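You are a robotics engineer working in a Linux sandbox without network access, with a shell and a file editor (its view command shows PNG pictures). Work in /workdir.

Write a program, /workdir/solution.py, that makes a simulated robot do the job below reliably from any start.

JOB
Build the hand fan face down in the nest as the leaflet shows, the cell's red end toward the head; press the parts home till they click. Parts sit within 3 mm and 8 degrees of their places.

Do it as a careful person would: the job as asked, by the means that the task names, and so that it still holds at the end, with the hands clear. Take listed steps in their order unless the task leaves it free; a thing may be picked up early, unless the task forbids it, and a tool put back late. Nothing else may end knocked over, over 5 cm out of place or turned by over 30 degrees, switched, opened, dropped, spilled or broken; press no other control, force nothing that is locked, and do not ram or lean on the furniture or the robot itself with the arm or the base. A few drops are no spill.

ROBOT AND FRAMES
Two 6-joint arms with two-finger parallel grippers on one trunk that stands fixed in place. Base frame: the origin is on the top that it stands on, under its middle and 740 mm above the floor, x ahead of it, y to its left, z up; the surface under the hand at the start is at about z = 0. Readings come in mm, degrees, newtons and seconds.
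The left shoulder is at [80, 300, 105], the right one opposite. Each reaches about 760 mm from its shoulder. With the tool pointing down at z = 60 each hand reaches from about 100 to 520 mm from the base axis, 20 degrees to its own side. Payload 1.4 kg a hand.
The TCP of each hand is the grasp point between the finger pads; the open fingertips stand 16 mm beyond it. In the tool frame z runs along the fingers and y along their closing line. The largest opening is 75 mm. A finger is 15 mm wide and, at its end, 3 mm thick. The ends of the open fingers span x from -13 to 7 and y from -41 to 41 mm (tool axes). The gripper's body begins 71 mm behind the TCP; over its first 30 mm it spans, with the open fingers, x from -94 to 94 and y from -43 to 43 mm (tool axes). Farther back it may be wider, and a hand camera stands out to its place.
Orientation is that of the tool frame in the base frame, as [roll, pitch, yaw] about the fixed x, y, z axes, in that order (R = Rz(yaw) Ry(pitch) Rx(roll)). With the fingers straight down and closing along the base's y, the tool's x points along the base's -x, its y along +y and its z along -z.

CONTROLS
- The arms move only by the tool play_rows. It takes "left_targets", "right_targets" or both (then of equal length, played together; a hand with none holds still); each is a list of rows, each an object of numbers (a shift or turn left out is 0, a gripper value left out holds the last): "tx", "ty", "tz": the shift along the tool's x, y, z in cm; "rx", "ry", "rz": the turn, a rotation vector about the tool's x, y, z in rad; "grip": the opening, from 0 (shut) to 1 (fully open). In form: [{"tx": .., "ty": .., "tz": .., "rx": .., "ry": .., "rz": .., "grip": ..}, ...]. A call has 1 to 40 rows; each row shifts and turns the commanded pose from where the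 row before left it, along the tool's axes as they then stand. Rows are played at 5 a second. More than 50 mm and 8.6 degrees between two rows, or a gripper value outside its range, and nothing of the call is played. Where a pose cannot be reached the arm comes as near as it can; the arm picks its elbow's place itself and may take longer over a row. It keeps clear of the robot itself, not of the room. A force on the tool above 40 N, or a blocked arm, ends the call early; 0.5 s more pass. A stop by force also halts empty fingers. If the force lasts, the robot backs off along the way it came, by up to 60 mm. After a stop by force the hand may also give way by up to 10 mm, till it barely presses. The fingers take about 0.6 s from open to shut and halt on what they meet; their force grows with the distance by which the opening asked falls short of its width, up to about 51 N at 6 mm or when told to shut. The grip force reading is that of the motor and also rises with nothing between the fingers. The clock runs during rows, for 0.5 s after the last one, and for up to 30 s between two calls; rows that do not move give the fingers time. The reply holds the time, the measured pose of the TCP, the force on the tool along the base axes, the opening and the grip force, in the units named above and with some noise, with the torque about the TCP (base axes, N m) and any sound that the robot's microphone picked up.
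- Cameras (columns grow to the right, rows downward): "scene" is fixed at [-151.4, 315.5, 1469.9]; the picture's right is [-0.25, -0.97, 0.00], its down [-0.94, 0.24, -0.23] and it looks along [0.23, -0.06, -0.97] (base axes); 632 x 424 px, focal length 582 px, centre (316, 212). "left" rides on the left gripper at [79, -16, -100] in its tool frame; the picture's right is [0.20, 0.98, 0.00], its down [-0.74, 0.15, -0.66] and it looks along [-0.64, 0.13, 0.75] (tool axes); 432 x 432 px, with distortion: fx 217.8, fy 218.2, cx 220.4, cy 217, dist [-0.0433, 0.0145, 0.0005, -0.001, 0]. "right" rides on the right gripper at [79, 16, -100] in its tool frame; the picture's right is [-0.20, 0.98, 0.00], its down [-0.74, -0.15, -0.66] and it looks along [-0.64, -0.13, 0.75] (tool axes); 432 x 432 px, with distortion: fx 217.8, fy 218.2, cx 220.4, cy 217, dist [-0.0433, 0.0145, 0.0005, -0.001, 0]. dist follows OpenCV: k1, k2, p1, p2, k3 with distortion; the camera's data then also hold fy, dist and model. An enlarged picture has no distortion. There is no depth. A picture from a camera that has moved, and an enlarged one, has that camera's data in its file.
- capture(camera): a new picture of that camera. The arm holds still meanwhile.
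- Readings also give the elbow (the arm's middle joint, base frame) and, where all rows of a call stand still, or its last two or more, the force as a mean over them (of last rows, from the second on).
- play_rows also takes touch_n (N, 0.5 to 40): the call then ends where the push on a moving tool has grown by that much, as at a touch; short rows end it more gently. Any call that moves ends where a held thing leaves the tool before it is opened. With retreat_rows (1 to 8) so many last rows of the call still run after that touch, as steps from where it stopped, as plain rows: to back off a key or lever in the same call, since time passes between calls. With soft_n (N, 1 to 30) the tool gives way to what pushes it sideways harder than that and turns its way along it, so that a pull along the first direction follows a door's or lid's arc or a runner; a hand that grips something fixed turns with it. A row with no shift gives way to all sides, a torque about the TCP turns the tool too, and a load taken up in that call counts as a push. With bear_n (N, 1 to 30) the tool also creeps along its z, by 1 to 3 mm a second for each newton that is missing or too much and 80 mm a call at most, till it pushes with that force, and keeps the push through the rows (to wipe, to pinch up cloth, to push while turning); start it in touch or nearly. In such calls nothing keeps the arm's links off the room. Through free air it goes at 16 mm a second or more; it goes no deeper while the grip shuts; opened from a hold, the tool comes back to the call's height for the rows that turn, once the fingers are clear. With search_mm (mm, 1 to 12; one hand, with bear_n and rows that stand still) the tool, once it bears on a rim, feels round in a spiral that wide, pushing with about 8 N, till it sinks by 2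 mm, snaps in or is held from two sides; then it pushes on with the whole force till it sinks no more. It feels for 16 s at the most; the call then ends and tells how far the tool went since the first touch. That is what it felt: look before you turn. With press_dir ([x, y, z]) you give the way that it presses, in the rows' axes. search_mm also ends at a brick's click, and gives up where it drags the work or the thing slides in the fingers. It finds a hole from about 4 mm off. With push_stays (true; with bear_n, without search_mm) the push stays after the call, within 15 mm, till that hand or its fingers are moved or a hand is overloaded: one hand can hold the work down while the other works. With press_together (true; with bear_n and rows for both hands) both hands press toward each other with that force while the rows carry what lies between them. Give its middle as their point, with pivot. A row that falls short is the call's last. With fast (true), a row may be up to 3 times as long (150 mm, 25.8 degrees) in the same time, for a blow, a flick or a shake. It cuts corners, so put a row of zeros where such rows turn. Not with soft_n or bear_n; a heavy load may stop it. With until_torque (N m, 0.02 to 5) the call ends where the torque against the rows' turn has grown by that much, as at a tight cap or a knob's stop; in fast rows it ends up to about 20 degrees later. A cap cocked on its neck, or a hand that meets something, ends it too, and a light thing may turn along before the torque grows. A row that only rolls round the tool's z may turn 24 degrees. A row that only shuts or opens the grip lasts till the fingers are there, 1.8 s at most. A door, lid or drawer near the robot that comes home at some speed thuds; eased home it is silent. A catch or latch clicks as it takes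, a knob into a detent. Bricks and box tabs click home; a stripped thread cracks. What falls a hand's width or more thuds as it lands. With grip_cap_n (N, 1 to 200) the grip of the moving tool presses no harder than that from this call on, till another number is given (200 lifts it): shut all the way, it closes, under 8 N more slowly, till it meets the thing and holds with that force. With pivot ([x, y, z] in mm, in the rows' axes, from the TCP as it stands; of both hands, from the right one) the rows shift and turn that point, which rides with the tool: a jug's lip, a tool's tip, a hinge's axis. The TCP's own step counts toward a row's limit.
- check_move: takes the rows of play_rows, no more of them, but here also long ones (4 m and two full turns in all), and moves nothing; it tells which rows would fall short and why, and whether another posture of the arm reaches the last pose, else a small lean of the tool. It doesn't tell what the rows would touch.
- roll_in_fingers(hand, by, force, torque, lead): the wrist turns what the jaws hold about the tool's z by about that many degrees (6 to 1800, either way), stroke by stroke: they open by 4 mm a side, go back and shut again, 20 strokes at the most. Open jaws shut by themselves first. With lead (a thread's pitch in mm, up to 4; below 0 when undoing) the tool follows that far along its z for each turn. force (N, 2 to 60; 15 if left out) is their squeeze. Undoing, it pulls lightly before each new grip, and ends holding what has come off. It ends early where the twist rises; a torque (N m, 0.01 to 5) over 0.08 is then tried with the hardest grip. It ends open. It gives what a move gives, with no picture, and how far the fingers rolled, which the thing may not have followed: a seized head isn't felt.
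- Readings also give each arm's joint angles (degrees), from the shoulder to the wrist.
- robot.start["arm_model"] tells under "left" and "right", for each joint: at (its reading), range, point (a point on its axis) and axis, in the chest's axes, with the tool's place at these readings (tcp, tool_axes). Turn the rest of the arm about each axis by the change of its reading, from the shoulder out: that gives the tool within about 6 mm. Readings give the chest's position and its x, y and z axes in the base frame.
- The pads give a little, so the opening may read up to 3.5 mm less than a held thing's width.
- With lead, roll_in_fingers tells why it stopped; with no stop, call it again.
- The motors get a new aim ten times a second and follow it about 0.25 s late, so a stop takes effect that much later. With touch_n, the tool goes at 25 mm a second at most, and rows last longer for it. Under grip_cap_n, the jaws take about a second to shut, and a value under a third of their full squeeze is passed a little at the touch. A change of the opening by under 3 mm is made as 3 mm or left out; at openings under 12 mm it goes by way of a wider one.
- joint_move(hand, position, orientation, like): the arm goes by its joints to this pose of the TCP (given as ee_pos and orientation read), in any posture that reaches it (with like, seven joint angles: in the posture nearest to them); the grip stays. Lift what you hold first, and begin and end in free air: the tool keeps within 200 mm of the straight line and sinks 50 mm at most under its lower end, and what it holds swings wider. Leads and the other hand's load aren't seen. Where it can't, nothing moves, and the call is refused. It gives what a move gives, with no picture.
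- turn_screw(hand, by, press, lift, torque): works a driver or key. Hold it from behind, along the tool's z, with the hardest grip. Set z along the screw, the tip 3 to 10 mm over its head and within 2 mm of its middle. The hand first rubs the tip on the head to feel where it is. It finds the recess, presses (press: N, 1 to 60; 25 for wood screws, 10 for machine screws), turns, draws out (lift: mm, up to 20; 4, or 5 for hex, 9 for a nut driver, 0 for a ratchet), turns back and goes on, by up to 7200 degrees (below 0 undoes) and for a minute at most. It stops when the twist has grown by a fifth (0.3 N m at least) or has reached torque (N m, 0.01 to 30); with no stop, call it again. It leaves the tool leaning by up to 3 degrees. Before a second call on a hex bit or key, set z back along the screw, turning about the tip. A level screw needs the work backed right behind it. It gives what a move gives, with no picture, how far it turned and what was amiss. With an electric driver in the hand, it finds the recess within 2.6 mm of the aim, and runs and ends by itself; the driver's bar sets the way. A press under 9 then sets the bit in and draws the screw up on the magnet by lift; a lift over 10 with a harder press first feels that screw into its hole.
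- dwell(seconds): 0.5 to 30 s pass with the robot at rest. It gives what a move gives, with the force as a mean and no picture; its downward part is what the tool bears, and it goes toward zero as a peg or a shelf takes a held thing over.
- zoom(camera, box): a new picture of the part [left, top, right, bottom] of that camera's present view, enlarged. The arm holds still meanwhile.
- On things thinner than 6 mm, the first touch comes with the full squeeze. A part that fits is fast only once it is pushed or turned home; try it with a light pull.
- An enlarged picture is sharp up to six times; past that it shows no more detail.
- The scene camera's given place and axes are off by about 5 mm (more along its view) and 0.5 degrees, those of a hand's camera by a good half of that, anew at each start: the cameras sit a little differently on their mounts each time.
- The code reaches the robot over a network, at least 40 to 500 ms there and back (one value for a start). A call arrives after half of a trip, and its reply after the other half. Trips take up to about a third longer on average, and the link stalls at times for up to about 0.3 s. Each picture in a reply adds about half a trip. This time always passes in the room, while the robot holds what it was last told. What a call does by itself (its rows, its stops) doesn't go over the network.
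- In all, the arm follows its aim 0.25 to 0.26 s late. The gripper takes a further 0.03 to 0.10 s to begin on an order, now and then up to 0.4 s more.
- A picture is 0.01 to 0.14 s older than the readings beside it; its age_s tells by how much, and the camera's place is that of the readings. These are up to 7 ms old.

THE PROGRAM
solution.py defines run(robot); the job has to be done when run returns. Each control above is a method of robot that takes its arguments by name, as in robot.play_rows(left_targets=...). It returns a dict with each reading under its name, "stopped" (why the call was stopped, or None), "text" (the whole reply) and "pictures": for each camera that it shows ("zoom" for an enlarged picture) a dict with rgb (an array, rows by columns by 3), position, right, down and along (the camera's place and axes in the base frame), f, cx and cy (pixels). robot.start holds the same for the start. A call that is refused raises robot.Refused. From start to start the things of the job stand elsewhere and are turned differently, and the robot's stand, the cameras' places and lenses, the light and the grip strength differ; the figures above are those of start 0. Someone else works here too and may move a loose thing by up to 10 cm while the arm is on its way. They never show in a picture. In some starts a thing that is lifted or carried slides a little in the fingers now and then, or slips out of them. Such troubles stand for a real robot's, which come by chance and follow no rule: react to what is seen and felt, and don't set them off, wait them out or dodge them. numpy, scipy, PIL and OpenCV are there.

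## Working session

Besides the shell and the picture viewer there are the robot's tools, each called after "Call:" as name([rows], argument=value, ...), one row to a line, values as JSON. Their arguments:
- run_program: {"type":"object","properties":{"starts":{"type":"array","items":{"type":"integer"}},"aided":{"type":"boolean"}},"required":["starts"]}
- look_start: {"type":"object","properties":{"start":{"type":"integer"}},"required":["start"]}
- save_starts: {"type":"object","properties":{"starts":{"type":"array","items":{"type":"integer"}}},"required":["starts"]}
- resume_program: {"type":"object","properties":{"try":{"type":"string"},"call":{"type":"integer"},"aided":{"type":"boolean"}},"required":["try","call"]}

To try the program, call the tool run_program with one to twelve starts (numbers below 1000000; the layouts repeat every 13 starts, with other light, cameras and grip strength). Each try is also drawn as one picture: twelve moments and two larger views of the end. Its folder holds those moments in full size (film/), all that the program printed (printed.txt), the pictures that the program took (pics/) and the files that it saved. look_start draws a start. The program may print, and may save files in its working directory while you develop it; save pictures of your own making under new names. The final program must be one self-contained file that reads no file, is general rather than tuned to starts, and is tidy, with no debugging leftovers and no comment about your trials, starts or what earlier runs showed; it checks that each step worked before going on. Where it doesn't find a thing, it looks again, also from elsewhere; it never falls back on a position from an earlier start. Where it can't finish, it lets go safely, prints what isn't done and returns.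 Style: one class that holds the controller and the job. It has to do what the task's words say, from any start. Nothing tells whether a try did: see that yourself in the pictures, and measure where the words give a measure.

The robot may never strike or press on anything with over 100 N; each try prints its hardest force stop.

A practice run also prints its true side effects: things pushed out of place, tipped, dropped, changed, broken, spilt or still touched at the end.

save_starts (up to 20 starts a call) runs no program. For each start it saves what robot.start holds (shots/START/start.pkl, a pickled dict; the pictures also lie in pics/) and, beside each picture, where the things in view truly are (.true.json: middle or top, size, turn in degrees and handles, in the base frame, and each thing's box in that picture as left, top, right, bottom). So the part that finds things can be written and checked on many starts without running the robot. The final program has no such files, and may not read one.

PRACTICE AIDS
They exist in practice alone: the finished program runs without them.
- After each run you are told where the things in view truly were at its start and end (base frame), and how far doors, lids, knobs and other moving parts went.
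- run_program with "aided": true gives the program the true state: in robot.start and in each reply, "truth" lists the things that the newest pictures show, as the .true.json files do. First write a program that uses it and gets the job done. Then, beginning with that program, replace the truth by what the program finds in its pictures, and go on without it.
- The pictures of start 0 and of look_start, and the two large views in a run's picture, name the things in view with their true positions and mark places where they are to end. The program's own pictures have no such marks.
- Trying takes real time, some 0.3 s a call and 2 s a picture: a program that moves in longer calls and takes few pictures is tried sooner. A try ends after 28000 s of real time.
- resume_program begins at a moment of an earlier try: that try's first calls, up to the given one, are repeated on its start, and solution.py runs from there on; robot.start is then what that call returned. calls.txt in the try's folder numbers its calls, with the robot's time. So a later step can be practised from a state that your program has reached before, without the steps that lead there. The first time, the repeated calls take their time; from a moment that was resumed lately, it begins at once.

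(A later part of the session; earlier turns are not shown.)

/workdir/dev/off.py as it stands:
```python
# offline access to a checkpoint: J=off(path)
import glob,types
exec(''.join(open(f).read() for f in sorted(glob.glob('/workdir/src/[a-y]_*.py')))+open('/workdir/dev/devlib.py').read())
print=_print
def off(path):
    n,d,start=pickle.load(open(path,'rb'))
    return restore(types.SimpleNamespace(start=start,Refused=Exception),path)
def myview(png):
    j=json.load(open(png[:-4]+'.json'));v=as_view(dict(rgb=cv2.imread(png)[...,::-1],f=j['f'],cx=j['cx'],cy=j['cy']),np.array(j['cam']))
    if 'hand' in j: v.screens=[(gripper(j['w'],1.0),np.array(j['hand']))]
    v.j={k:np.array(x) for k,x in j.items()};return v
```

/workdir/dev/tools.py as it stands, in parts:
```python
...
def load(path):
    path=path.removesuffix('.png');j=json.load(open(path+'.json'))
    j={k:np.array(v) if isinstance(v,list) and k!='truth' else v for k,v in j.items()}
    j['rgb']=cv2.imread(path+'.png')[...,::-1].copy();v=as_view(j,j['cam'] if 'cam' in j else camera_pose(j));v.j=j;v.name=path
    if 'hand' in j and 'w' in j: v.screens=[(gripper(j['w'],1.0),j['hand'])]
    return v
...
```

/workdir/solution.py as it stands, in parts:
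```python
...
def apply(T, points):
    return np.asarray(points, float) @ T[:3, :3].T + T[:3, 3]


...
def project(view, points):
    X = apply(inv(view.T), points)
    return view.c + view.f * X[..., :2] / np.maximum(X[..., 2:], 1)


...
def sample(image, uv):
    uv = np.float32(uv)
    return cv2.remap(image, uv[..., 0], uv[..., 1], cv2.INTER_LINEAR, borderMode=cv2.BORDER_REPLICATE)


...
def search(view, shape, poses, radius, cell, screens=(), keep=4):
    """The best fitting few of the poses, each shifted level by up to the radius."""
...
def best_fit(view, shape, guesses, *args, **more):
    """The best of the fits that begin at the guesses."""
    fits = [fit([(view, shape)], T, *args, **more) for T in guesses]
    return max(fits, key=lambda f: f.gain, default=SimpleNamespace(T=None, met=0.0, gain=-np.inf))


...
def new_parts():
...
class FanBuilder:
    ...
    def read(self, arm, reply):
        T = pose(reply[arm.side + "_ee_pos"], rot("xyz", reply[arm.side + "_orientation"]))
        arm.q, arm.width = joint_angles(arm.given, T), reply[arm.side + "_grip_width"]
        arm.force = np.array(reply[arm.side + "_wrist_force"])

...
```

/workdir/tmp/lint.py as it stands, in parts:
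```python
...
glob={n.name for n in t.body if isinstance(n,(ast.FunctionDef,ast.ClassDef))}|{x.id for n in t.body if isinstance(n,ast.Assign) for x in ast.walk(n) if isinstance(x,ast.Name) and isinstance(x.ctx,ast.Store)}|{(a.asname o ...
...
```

```bash
cd /workdir; cat > tmp/t12.py <<'E'
exec(open('/workdir/dev/off.py').read())
part=[p for p in new_parts() if p.name=='cell clamp'][0];out=[]
for d in sorted(glob.glob('runs/089_*')+glob.glob('runs/076_*')+glob.glob('runs/062_*')):
    pngs=sorted(glob.glob(d+'/my/*sight_cell_clamp.png'));cps=glob.glob(d+'/cp_*built_cell.pk')
    if not pngs or not cps: continue
    T=pickle.load(open(cps[0],'rb'))[1]['places'].get('cell clamp');v=myview(pngs[0])
    if T is None: continue
    s=best_fit(v,part.shape,search(v,part.shape,[T],12,.7),(4,4,2,.5,.5,4),.9)
    c=sample(v.smooth,project(v,apply(s.T,part.tint[1:]))[None])[0]
    out.append('%.2f/%.2f'%(np.median((c[:,0]-c[:,1:].max(1))/(c.sum(1)+30)),s.met))
print(' '.join(out))
E
python3 tmp/t12.py; ./mk; python3 tmp/lint.py; awk 'length>120' solution.py; diff tmp/final_090.py solution.py | grep '^>' | cut -c1-130
```

```text
0.24/0.76 0.21/0.72 0.25/0.70 0.26/0.74 0.25/0.67 0.26/0.66 0.23/0.72 0.23/0.68 0.24/0.67 0.23/0.78 0.25/0.70 0.21/0.75 0.22/0.68 0.22/0.73 0.23/0.70 0.20/0.65 0.23/0.68 0.34/0.68 0.26/0.74 0.21/0.71 0.23/0.66 0.23/0.70 0.23/0.71 0.25/0.69 0.24/0.73 0.23/0.72 0.21/0.73 0.24/0.67 0.24/0.66 0.23/0.72 0.23/0.68 0.24/0.71 0.21/0.67 0.22/0.68 0.22/0.72
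built
unused func run
3 prints; open( 0
>     let_in: the way by which it came into its seat. removals: how often it had to be taken out again."""
>                  slot=None, slides=True, fell=None, let_in=None, removals=0)
>         new_part("cell", cell(), host="frame", seat=(0, -86.7, 2), entries={13: 0.6, 10.3: -0.15}, catch=5,
>         new_part("cell clamp", clamp(), 180, host="frame", seat=(0, -85.3, 9.84), entries={3: 1.1}, catch=1.3,
>                  grasps=holds((0, 0, 5), 25, [90]), handles=holds((0, 0, 6), 14.2) + holds((0, 0, 8), 25, [90]),
>                  tint=(red, *grid([-8, 0, 8], [-3, 3], [11.4])), presses=[holds((0, 0, 11.4), 0, any_way)]),
>     return min(poses, key=lambda P: abs(headroom(below, apply(P, part.shape.V))) + abs(P[2, 3] - T[2, 3]) / 10)
>         low, high = np.percentile(under[under < 80], (10, 90))
>         view = self.look(arm, [*part.near[:2], (low + high) / 2 + part.middle[2]], part.radius + 45)
>         lean, fell, options = min(20, 500 / part.radius), heading(part.fell), []
>         tilts = [np.eye(4)] + [spin("z", a) @ spin("x", lean) @ spin("z", -a) for a in range(0, 360, 60)]
>         for level in np.arange(max(low, 0), high + 4, 5):
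>             poses = [pose(apply(T, part.middle)) @ tilt @ pose(-apply(T, part.middle)) @ T
>                      for rest in part.rests for T in self.lying_at(part, part.near, rest, level)
>                      if part.radius < 30 or abs(wrap(heading(T) - fell, part.period)) < 25 for tilt in tilts]
>             seen = self.locate(view, part, poses, 40, (5, 5, 5, 8, 8, 6), tries=12)
>             if seen.met > 0.42:
>                 T = landed(view, part, seen.T, self.maps[0])
>                 options += [(seen.gain, T)] * bool(abs(T[2, 3] - seen.T[2, 3]) < 7)
>         if options:
>             self.places[part.name], part.score = max(options, key=lambda o: o[0])[1], 1.5
>             self.remap()
>             self.forget(part, T[:3, 3], T if part.let_in else None)
>         It passes each entry by the shoulder alone, since every joint that starts to move adds a sideways error.
>         A part that had to be taken out again is set in a little further toward the head or the tail."""
>         change = (0, 0.4, -0.4)[part.removals % 3]
>             return pose(self.nest[:3, :3] @ [0, shift + change, height]) @ seat @ inv(load.pose)
>                 part.removals += 1
```

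```bash
cd /workdir; cp solution.py tmp/final_092.py; rm -rf tmp/src_092; cp -r src tmp/src_092
```

```text
(no output)
```

Call:
run_program(starts=[109,110,111,112,113,114,115,116,117,118,119,120])

```text
start 109: the program ran to its end; ended at 1011 s after 828 calls; force stops 0; side effects: none; picture: runs/092_start109/film.png
truly, at the start (base frame, mm): front housing middle [280.0, 80.0, 13.0], turned -155.0 degrees; ceramic cooler tile middle [292.0, 454.0, 16.0], turned -105.0 degrees; round grille middle [188.0, 36.0, 6.0], turned -30.0 degrees; copper heat sink middle [375.0, 290.0, 5.0], turned -134.0 degrees; small motor middle [396.0, 190.0, 8.0], turned 122.0 degrees; small rotor middle [316.0, 284.0, 8.0], turned -62.0 degrees; bare frame middle [407.0, 482.0, 9.0], turned 159.0 degrees; driver board middle [280.0, 406.0, 19.0], turned -105.0 degrees; banded cell middle [249.0, 261.0, 9.0], turned 0.0 degrees; cell clamp middle [35.0, 129.0, 6.0], turned 171.0 degrees; wire loop middle [266.0, 358.0, 16.0], turned -105.0 degrees; open back shell middle [425.0, -9.0, 17.0], turned 7.0 degrees; trim ring middle [118.0, -157.0, 5.0], turned 151.0 degrees; parts pallet middle [280.0, 406.0, 8.0], turned -105.0 degrees; carton of trim rings middle [599.0, -345.0, 55.0], turned -88.0 degrees; hand fan leaflet middle [604.0, 160.0, 133.0], turned -91.0 degrees
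truly, at the end (base frame, mm): front housing middle [333.0, 175.0, 23.0], turned -90.0 degrees; round grille middle [333.0, 175.0, 67.0], turned 5.0 degrees; copper heat sink middle [333.0, 175.0, 24.0], turned -90.0 degrees; small motor middle [333.0, 175.0, 34.0], turned 48.0 degrees; small rotor middle [333.0, 175.0, 46.0], turned -82.0 degrees; bare frame middle [281.0, 175.0, 32.0], turned -90.0 degrees; driver board middle [291.0, 175.0, 37.0], turned -90.0 degrees; open back shell middle [282.0, 175.0, 45.0], turned -90.0 degrees; trim ring middle [333.0, 175.0, 70.0], turned 96.0 degrees; parts pallet middle [280.0, 406.0, 8.0], turned -105.0 degrees
The fan is built.

start 110: the program ran to its end; ended at 1545 s after 1094 calls; force stops 0; side effects: none; picture: runs/092_start110/film.png
truly, at the start (base frame, mm): front housing middle [52.0, 450.0, 13.0], turned 28.0 degrees; ceramic cooler tile middle [292.0, 411.0, 16.0], turned -106.0 degrees; round grille middle [96.0, 81.0, 6.0], turned -5.0 degrees; copper heat sink middle [397.0, 285.0, 5.0], turned 141.0 degrees; small motor middle [153.0, 247.0, 8.0], turned -16.0 degrees; small rotor middle [192.0, 500.0, 8.0], turned -48.0 degrees; bare frame middle [237.0, 26.0, 9.0], turned -159.0 degrees; driver board middle [278.0, 363.0, 19.0], turned -106.0 degrees; banded cell middle [114.0, 187.0, 9.0], turned -114.0 degrees; cell clamp middle [119.0, -80.0, 6.0], turned -72.0 degrees; wire loop middle [263.0, 315.0, 16.0], turned -106.0 degrees; open back shell middle [400.0, 26.0, 17.0], turned 9.0 degrees; trim ring middle [253.0, -127.0, 5.0], turned -68.0 degrees; parts pallet middle [278.0, 363.0, 8.0], turned -106.0 degrees; carton of trim rings middle [599.0, -345.0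, 55.0], turned -88.0 degrees; hand fan leaflet middle [586.0, 170.0, 133.0], turned -86.0 degrees
truly, at the end (base frame, mm): front housing middle [332.0, 175.0, 23.0], turned -89.0 degrees; ceramic cooler tile middle [332.0, 175.0, 18.0], turned -90.0 degrees; round grille middle [96.0, 81.0, 6.0], turned -5.0 degrees; copper heat sink middle [332.0, 175.0, 24.0], turned -180.0 degrees; small rotor middle [332.0, 175.0, 46.0], turned -155.0 degrees; bare frame middle [281.0, 175.0, 32.0], turned -90.0 degrees; driver board middle [291.0, 175.0, 37.0], turned -90.0 degrees; banded cell middle [246.0, 175.0, 34.0], turned -91.0 degrees; cell clamp middle [119.0, -80.0, 6.0], turned -72.0 degrees; wire loop middle [263.0, 315.0, 16.0], turned -106.0 degrees; open back shell middle [400.0, 26.0, 17.0], turned 9.0 degrees; trim ring middle [253.0, -127.0, 5.0], turned -68.0 degrees; parts pallet middle [278.0, 363.0, 8.0], turned -106.0 degrees
Stopped: the cell clamp is not to be seen.
Not built in: cell clamp, wire loop, back shell, grille, trim ring.

start 111: the program ran to its end; ended at 1506 s after 979 calls; force stops 0; side effects: none; picture: runs/092_start111/film.png
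truly, at the start (base frame, mm): front housing middle [421.0, 240.0, 13.0], turned -33.0 degrees; ceramic cooler tile middle [189.0, 441.0, 16.0], turned -74.0 degrees; round grille middle [195.0, 95.0, 6.0], turned -89.0 degrees; copper heat sink middle [307.0, 85.0, 5.0], turned -11.0 degrees; small motor middle [84.0, 151.0, 8.0], turned 99.0 degrees; small rotor middle [281.0, 558.0, 8.0], turned -63.0 degrees; bare frame middle [362.0, 401.0, 9.0], turned 118.0 degrees; driver board middle [202.0, 393.0, 19.0], turned -74.0 degrees; banded cell middle [25.0, 151.0, 9.0], turned -158.0 degrees; cell clamp middle [229.0, -147.0, 6.0], turned 178.0 degrees; wire loop middle [215.0, 345.0, 16.0], turned -74.0 degrees; open back shell middle [392.0, 49.0, 17.0], turned 12.0 degrees; trim ring middle [277.0, -28.0, 5.0], turned 143.0 degrees; carton of trim rings middle [599.0, -345.0, 55.0], turned -88.0 degrees; hand fan leaflet middle [587.0, 169.0, 133.0], turned -92.0 degrees; carton of rotors middle [593.0, -155.0, 85.0], turned -89.0 degrees
truly, at the end (base frame, mm): front housing middle [332.0, 175.0, 23.0], turned -91.0 degrees; round grille middle [333.0, 175.0, 67.0], turned -54.0 degrees; copper heat sink middle [332.0, 175.0, 24.0], turned 88.0 degrees; small rotor middle [332.0, 175.0, 46.0], turned -156.0 degrees; bare frame middle [281.0, 175.0, 32.0], turned -90.0 degrees; wire loop middle [193.0, 175.0, 34.0], turned -89.0 degrees; open back shell middle [282.0, 174.0, 45.0], turned -90.0 degrees; trim ring middle [332.0, 175.0, 70.0], turned 178.0 degrees; parts pallet middle [202.0, 392.0, 8.0], turned -75.0 degrees
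The fan is built.

start 112: the program ran to its end; ended at 1132 s after 904 calls; force stops 0; side effects: none; picture: runs/092_start112/film.png
truly, at the start (base frame, mm): front housing middle [97.0, 91.0, 13.0], turned -4.0 degrees; ceramic cooler tile middle [245.0, 384.0, 16.0], turned -100.0 degrees; round grille middle [255.0, -115.0, 6.0], turned 69.0 degrees; copper heat sink middle [421.0, 420.0, 5.0], turned -37.0 degrees; small motor middle [368.0, 389.0, 8.0], turned -45.0 degrees; small rotor middle [259.0, 463.0, 8.0], turned -82.0 degrees; bare frame middle [357.0, 277.0, 9.0], turned -161.0 degrees; driver board middle [237.0, 335.0, 19.0], turned -100.0 degrees; cell clamp middle [155.0, 180.0, 6.0], turned 83.0 degrees; wire loop middle [227.0, 286.0, 16.0], turned -100.0 degrees; open back shell middle [296.0, 45.0, 17.0], turned -25.0 degrees; trim ring middle [345.0, -123.0, 5.0], turned -17.0 degrees; parts pallet middle [237.0, 335.0, 8.0], turned -100.0 degrees; hand fan leaflet middle [573.0, 178.0, 133.0], turned -90.0 degrees; carton of trim rings middle [599.0, -345.0, 55.0], turned -88.0 degrees; carton of rotors middle [593.0, -155.0, 85.0], turned -89.0 degrees
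truly, at the end (base frame, mm): front housing middle [333.0, 175.0, 23.0], turned -91.0 degrees; ceramic cooler tile middle [333.0, 175.0, 18.0], turned -90.0 degrees; round grille middle [333.0, 175.0, 67.0], turned -3.0 degrees; copper heat sink middle [333.0, 175.0, 24.0], turned -90.0 degrees; small motor middle [333.0, 175.0, 34.0], turned -41.0 degrees; small rotor middle [333.0, 175.0, 46.0], turned -155.0 degrees; bare frame middle [282.0, 175.0, 32.0], turned -90.0 degrees; wire loop middle [193.0, 175.0, 34.0], turned -90.0 degrees; open back shell middle [283.0, 175.0, 45.0], turned -90.0 degrees; trim ring middle [333.0, 175.0, 70.0], turned 47.0 degrees; parts pallet middle [237.0, 335.0, 8.0], turned -100.0 degrees
The fan is built.

start 113: the program ran to its end; ended at 1358 s after 943 calls; force stops 0; side effects: none; picture: runs/092_start113/film.png
truly, at the start (base frame, mm): front housing middle [352.0, 278.0, 13.0], turned 117.0 degrees; round grille middle [221.0, 40.0, 6.0], turned 19.0 degrees; copper heat sink middle [407.0, 182.0, 5.0], turned -95.0 degrees; small motor middle [219.0, 499.0, 8.0], turned 65.0 degrees; small rotor middle [408.0, 501.0, 8.0], turned -34.0 degrees; bare frame middle [139.0, 141.0, 9.0], turned -91.0 degrees; driver board middle [225.0, 336.0, 19.0], turned -86.0 degrees; banded cell middle [113.0, -36.0, 9.0], turned -126.0 degrees; cell clamp middle [124.0, 58.0, 6.0], turned -143.0 degrees; wire loop middle [228.0, 286.0, 16.0], turned -86.0 degrees; open back shell middle [412.0, 51.0, 17.0], turned 3.0 degrees; trim ring middle [210.0, -102.0, 5.0], turned 141.0 degrees; parts pallet middle [225.0, 336.0, 8.0], turned -86.0 degrees; carton of trim rings middle [599.0, -345.0,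 55.0], turned -88.0 degrees; hand fan leaflet middle [588.0, 160.0, 133.0], turned -90.0 degrees; carton of rotors middle [593.0, -155.0, 85.0], turned -89.0 degrees
truly, at the end (base frame, mm): front housing middle [333.0, 176.0, 23.0], turned -89.0 degrees; round grille middle [333.0, 175.0, 67.0], turned 52.0 degrees; copper heat sink middle [333.0, 176.0, 24.0], turned -180.0 degrees; small rotor middle [333.0, 176.0, 46.0], turned -154.0 degrees; bare frame middle [281.0, 176.0, 32.0], turned -90.0 degrees; wire loop middle [193.0, 175.0, 34.0], turned -89.0 degrees; open back shell middle [283.0, 176.0, 45.0], turned -90.0 degrees; trim ring middle [333.0, 176.0, 70.0], turned 111.0 degrees; parts pallet middle [225.0, 336.0, 8.0], turned -86.0 degrees
The fan is built.

start 114: the program ran to its end; ended at 1399 s after 955 calls; force stops 0; side effects: none; picture: runs/092_start114/film.png
truly, at the start (base frame, mm): ceramic cooler tile middle [233.0, 354.0, 16.0], turned -102.0 degrees; round grille middle [103.0, -86.0, 6.0], turned -134.0 degrees; copper heat sink middle [367.0, 259.0, 5.0], turned 162.0 degrees; small motor middle [346.0, 611.0, 8.0], turned -139.0 degrees; small rotor middle [138.0, 228.0, 8.0], turned -99.0 degrees; bare frame middle [327.0, 497.0, 9.0], turned 142.0 degrees; driver board middle [222.0, 305.0, 19.0], turned -102.0 degrees; banded cell middle [446.0, 93.0, 9.0], turned 20.0 degrees; cell clamp middle [270.0, 64.0, 6.0], turned -24.0 degrees; wire loop middle [210.0, 257.0, 16.0], turned -102.0 degrees; open back shell middle [350.0, 8.0, 17.0], turned -13.0 degrees; trim ring middle [300.0, -186.0, 5.0], turned 157.0 degrees; parts pallet middle [222.0, 305.0, 8.0], turned -102.0 degrees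; carton of trim rings middle [599.0, -345.0, 55.0], turned -88.0 degrees; hand fan leaflet middle [592.0, 180.0, 133.0], turned -87.0 degrees; carton of rotors middle [593.0, -155.0, 85.0], turned -89.0 degrees
truly, at the end (base frame, mm): front housing middle [333.0, 175.0, 23.0], turned -90.0 degrees; round grille middle [333.0, 174.0, 67.0], turned -158.0 degrees; copper heat sink middle [333.0, 175.0, 24.0], turned -179.0 degrees; small rotor middle [333.0, 175.0, 46.0], turned -156.0 degrees; bare frame middle [281.0, 175.0, 32.0], turned -90.0 degrees; banded cell middle [246.0, 175.0, 34.0], turned -90.0 degrees; wire loop middle [193.0, 175.0, 34.0], turned -90.0 degrees; open back shell middle [283.0, 175.0, 45.0], turned -90.0 degrees; trim ring middle [333.0, 175.0, 70.0], turned 139.0 degrees; parts pallet middle [222.0, 305.0, 8.0], turned -102.0 degrees
The fan is built.

start 115: the program ran to its end; ended at 1816 s after 1038 calls; force stops 0; side effects: none; picture: runs/092_start115/film.png
truly, at the start (base frame, mm): front housing middle [439.0, 216.0, 13.0], turned -7.0 degrees; round grille middle [135.0, 9.0, 6.0], turned -172.0 degrees; copper heat sink middle [246.0, 263.0, 5.0], turned -56.0 degrees; small motor middle [120.0, 234.0, 8.0], turned -175.0 degrees; small rotor middle [280.0, 344.0, 8.0], turned 137.0 degrees; bare frame middle [382.0, 417.0, 9.0], turned 7.0 degrees; driver board middle [187.0, 377.0, 19.0], turned -88.0 degrees; banded cell middle [332.0, 264.0, 9.0], turned 24.0 degrees; cell clamp middle [211.0, -151.0, 6.0], turned -110.0 degrees; wire loop middle [188.0, 327.0, 16.0], turned -88.0 degrees; open back shell middle [389.0, 43.0, 17.0], turned -13.0 degrees; trim ring middle [139.0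, 114.0, 5.0], turned -117.0 degrees; carton of trim rings middle [599.0, -345.0, 55.0], turned -88.0 degrees; hand fan leaflet middle [604.0, 189.0, 133.0], turned -87.0 degrees; carton of rotors middle [593.0, -155.0, 85.0], turned -89.0 degrees; parts pallet middle [187.0, 377.0, 8.0], turned -88.0 degrees
truly, at the end (base frame, mm): front housing middle [332.0, 175.0, 23.0], turned -91.0 degrees; round grille middle [332.0, 175.0, 67.0], turned -130.0 degrees; copper heat sink middle [332.0, 175.0, 24.0], turned -1.0 degrees; small rotor middle [332.0, 175.0, 46.0], turned 132.0 degrees; bare frame middle [281.0, 175.0, 32.0], turned -90.0 degrees; banded cell middle [246.0, 175.0, 34.0], turned -90.0 degrees; wire loop middle [192.0, 175.0, 34.0], turned -90.0 degrees; open back shell middle [282.0, 175.0, 45.0], turned -90.0 degrees; trim ring middle [332.0, 175.0, 70.0], turned -37.0 degrees; parts pallet middle [188.0, 377.0, 8.0], turned -88.0 degrees
The fan is built.

start 116: the program ran to its end; ended at 1225 s after 953 calls; force stops 0; side effects: none; picture: runs/092_start116/film.png
truly, at the start (base frame, mm): front housing middle [267.0, 520.0, 13.0], turned -61.0 degrees; ceramic cooler tile middle [175.0, 423.0, 16.0], turned -71.0 degrees; round grille middle [187.0, 65.0, 6.0], turned -134.0 degrees; copper heat sink middle [430.0, 269.0, 5.0], turned -170.0 degrees; small motor middle [89.0, 179.0, 8.0], turned 52.0 degrees; small rotor middle [164.0, 248.0, 8.0], turned -164.0 degrees; bare frame middle [318.0, 348.0, 9.0], turned 164.0 degrees; banded cell middle [281.0, 75.0, 9.0], turned 115.0 degrees; cell clamp middle [397.0, 204.0, 6.0], turned 77.0 degrees; wire loop middle [206.0, 328.0, 16.0], turned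 -71.0 degrees; open back shell middle [391.0, 53.0, 17.0], turned 7.0 degrees; trim ring middle [286.0, -179.0, 5.0], turned 127.0 degrees; hand fan leaflet middle [581.0, 179.0, 133.0], turned -83.0 degrees; carton of trim rings middle [599.0, -345.0, 55.0], turned -88.0 degrees; carton of rotors middle [593.0, -155.0, 85.0], turned -89.0 degrees; parts pallet middle [191.0, 376.0, 8.0], turned -71.0 degrees
truly, at the end (base frame, mm): front housing middle [333.0, 174.0, 23.0], turned -92.0 degrees; round grille middle [333.0, 174.0, 67.0], turned -104.0 degrees; copper heat sink middle [333.0, 174.0, 24.0], turned -89.0 degrees; small rotor middle [333.0, 174.0, 46.0], turned 134.0 degrees; bare frame middle [281.0, 175.0, 32.0], turned -90.0 degrees; cell clamp middle [248.0, 175.0, 39.0], turned 90.0 degrees; wire loop middle [193.0, 175.0, 34.0], turned -90.0 degrees; open back shell middle [282.0, 174.0, 45.0], turned -90.0 degrees; trim ring middle [333.0, 174.0, 70.0], turned -167.0 degrees; parts pallet middle [191.0, 376.0, 8.0], turned -71.0 degrees
The fan is built.

start 117: the program ran to its end; ended at 942 s after 659 calls; force stops 0; side effects: none; picture: runs/092_start117/film.png
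truly, at the start (base frame, mm): front housing middle [170.0, 53.0, 13.0], turned 150.0 degrees; ceramic cooler tile middle [232.0, 416.0, 16.0], turned -123.0 degrees; round grille middle [347.0, -78.0, 6.0], turned -148.0 degrees; copper heat sink middle [240.0, 85.0, 5.0], turned -90.0 degrees; small motor middle [113.0, 460.0, 8.0], turned 155.0 degrees; small rotor middle [300.0, 564.0, 8.0], turned 158.0 degrees; bare frame middle [156.0, 598.0, 9.0], turned 15.0 degrees; driver board middle [204.0, 374.0, 19.0], turned -123.0 degrees; banded cell middle [186.0, -61.0, 9.0], turned -150.0 degrees; cell clamp middle [383.0, 266.0, 6.0], turned -99.0 degrees; open back shell middle [348.0, 109.0, 17.0], turned 19.0 degrees; trim ring middle [9.0, 130.0, 5.0], turned -63.0 degrees; hand fan leaflet middle [548.0, 235.0, 133.0], turned -87.0 degrees; carton of trim rings middle [549.0, -295.0, 55.0], turned -88.0 degrees; parts pallet middle [204.0, 374.0, 8.0], turned -123.0 degrees; carton of rotors middle [543.0, -105.0, 85.0], turned -89.0 degrees
truly, at the end (base frame, mm): front housing middle [282.0, 225.0, 23.0], turned -90.0 degrees; round grille middle [347.0, -78.0, 6.0], turned -148.0 degrees; small rotor middle [282.0, 225.0, 46.0], turned 79.0 degrees; bare frame middle [231.0, 225.0, 32.0], turned -90.0 degrees; driver board middle [241.0, 225.0, 37.0], turned -90.0 degrees; banded cell middle [196.0, 225.0, 34.0], turned -91.0 degrees; cell clamp middle [197.0, 225.0, 39.0], turned -90.0 degrees; wire loop middle [173.0, 325.0, 12.0], turned -123.0 degrees; open back shell middle [348.0, 109.0, 17.0], turned 19.0 degrees; trim ring middle [9.0, 130.0, 5.0], turned -63.0 degrees; parts pallet middle [204.0, 374.0, 8.0], turned -123.0 degrees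; carton of back shells middle [549.0, 555.0, 70.0], turned -91.0 degrees; carton of drums middle [543.0, -525.0, 55.0], turned -92.0 degrees
Stopped: no grasp reaches the wire loop.
Not built in: wire loop, back shell, grille, trim ring.

start 118: the program ran to its end; ended at 1549 s after 930 calls; force stops 0; side effects: none; picture: runs/092_start118/film.png
truly, at the start (base frame, mm): front housing middle [273.0, 90.0, 13.0], turned 67.0 degrees; ceramic cooler tile middle [145.0, 71.0, 16.0], turned -98.0 degrees; round grille middle [126.0, -474.0, 6.0], turned -7.0 degrees; copper heat sink middle [19.0, -120.0, 5.0], turned -89.0 degrees; small motor middle [401.0, -26.0, 8.0], turned 152.0 degrees; small rotor middle [121.0, 194.0, 8.0], turned -113.0 degrees; bare frame middle [264.0, -62.0, 9.0], turned -177.0 degrees; driver board middle [138.0, 22.0, 19.0], turned -98.0 degrees; banded cell middle [403.0, -300.0, 9.0], turned 166.0 degrees; cell clamp middle [205.0, -106.0, 6.0], turned 104.0 degrees; wire loop middle [130.0, -28.0, 16.0], turned -98.0 degrees; open back shell middle [324.0, -346.0, 17.0], turned -13.0 degrees; trim ring middle [236.0, -511.0, 5.0], turned 38.0 degrees; carton of front housings middle [543.0, 345.0, 55.0], turned -92.0 degrees; carton of back shells middle [549.0, 155.0, 70.0], turned -91.0 degrees; hand fan leaflet middle [564.0, -159.0, 133.0], turned -90.0 degrees
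truly, at the end (base frame, mm): front housing middle [283.0, -175.0, 23.0], turned -90.0 degrees; round grille middle [283.0, -175.0, 67.0], turned 102.0 degrees; copper heat sink middle [283.0, -175.0, 24.0], turned 91.0 degrees; small motor middle [283.0, -175.0, 33.0], turned 77.0 degrees; small rotor middle [283.0, -175.0, 46.0], turned -167.0 degrees; bare frame middle [232.0, -175.0, 32.0], turned -90.0 degrees; wire loop middle [143.0, -175.0, 34.0], turned -90.0 degrees; open back shell middle [233.0, -175.0, 45.0], turned -90.0 degrees; trim ring middle [283.0, -175.0, 70.0], turned 118.0 degrees; yellow tray middle [-7.0, 700.0, 15.0], turned -90.0 degrees; carton of rotors middle [543.0, -505.0, 85.0], turned -89.0 degrees
The fan is built.

start 119: the program ran to its end; ended at 1217 s after 979 calls; force stops 0; side effects: none; picture: runs/092_start119/film.png
truly, at the start (base frame, mm): front housing middle [341.0, 389.0, 13.0], turned 106.0 degrees; ceramic cooler tile middle [225.0, 390.0, 16.0], turned -108.0 degrees; round grille middle [252.0, 92.0, 6.0], turned -128.0 degrees; copper heat sink middle [318.0, 485.0, 5.0], turned 26.0 degrees; small motor middle [343.0, 288.0, 8.0], turned 60.0 degrees; small rotor middle [380.0, 551.0, 8.0], turned -149.0 degrees; bare frame middle [132.0, 525.0, 9.0], turned 148.0 degrees; driver board middle [210.0, 342.0, 19.0], turned -108.0 degrees; banded cell middle [128.0, 80.0, 9.0], turned 13.0 degrees; cell clamp middle [212.0, -17.0, 6.0], turned 92.0 degrees; wire loop middle [194.0, 295.0, 16.0], turned -108.0 degrees; open back shell middle [352.0, 11.0, 17.0], turned 5.0 degrees; trim ring middle [352.0, -136.0, 5.0], turned 7.0 degrees; hand fan leaflet middle [521.0,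 188.0, 133.0], turned -91.0 degrees; carton of trim rings middle [599.0, -345.0, 55.0], turned -88.0 degrees; parts pallet middle [210.0, 342.0, 8.0], turned -108.0 degrees
truly, at the end (base frame, mm): front housing middle [333.0, 175.0, 23.0], turned -90.0 degrees; round grille middle [333.0, 175.0, 67.0], turned 166.0 degrees; copper heat sink middle [333.0, 175.0, 24.0], turned -2.0 degrees; small motor middle [333.0, 175.0, 34.0], turned -28.0 degrees; small rotor middle [333.0, 175.0, 46.0], turned 147.0 degrees; bare frame middle [281.0, 175.0, 32.0], turned -90.0 degrees; wire loop middle [193.0, 175.0, 34.0], turned -90.0 degrees; open back shell middle [283.0, 175.0, 45.0], turned -89.0 degrees; trim ring middle [333.0, 175.0, 70.0], turned -45.0 degrees; parts pallet middle [210.0, 342.0, 8.0], turned -108.0 degrees
The fan is built.

start 120: the program ran to its end; ended at 1364 s after 948 calls; force stops 0; side effects: none; picture: runs/092_start120/film.png
truly, at the start (base frame, mm): front housing middle [244.0, 163.0, 13.0], turned -133.0 degrees; ceramic cooler tile middle [159.0, 25.0, 16.0], turned -97.0 degrees; round grille middle [261.0, -462.0, 6.0], turned -124.0 degrees; copper heat sink middle [221.0, 91.0, 5.0], turned 69.0 degrees; small motor middle [30.0, 94.0, 8.0], turned 12.0 degrees; small rotor middle [94.0, 150.0, 8.0], turned -131.0 degrees; bare frame middle [365.0, 14.0, 9.0], turned 13.0 degrees; driver board middle [153.0, -25.0, 19.0], turned -97.0 degrees; banded cell middle [380.0, -218.0, 9.0], turned -144.0 degrees; cell clamp middle [237.0, -306.0, 6.0], turned -132.0 degrees; wire loop middle [146.0, -75.0, 16.0], turned -97.0 degrees; open back shell middle [363.0, -361.0, 17.0], turned -2.0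 degrees; trim ring middle [122.0, -544.0, 5.0], turned 36.0 degrees; carton of front housings middle [543.0, 345.0, 55.0], turned -92.0 degrees; hand fan leaflet middle [550.0, -183.0, 133.0], turned -86.0 degrees; carton of back shells middle [549.0, 155.0, 70.0], turned -91.0 degrees
truly, at the end (base frame, mm): front housing middle [283.0, -176.0, 23.0], turned -89.0 degrees; round grille middle [283.0, -176.0, 67.0], turned -49.0 degrees; copper heat sink middle [283.0, -176.0, 24.0], turned -1.0 degrees; small motor middle [283.0, -176.0, 34.0], turned 6.0 degrees; small rotor middle [283.0, -176.0, 46.0], turned -96.0 degrees; bare frame middle [231.0, -175.0, 32.0], turned -90.0 degrees; wire loop middle [143.0, -175.0, 34.0], turned -91.0 degrees; open back shell middle [233.0, -175.0, 45.0], turned -91.0 degrees; trim ring middle [283.0, -176.0, 70.0], turned 146.0 degrees; carton of rotors middle [543.0, -505.0, 85.0], turned -89.0 degrees
The fan is built.
```

```bash
cd /workdir && ls runs | tail -15 && cat runs/092_start110/printed.txt | tail -20 && ls runs/092_start110/pics | wc -l && ls runs/092_start110/pics | tail -20 && cat runs/092_start117/printed.txt | tail -30
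```

```text
090_start99
091_start101
091_start104
092_start109
092_start110
092_start111
092_start112
092_start113
092_start114
092_start115
092_start116
092_start117
092_start118
092_start119
092_start120
Stopped: the cell clamp is not to be seen.
Not built in: cell clamp, wire loop, back shell, grille, trim ring.
516
962_zoom.json
962_zoom.png
967_zoom.json
967_zoom.png
969_zoom.json
969_zoom.png
974_zoom.json
974_zoom.png
978_zoom.json
978_zoom.png
982_zoom.json
982_zoom.png
986_zoom.json
986_zoom.png
990_zoom.json
990_zoom.png
994_zoom.json
994_zoom.png
998_zoom.json
998_zoom.png
Stopped: no grasp reaches the wire loop.
Not built in: wire loop, back shell, grille, trim ring.
```

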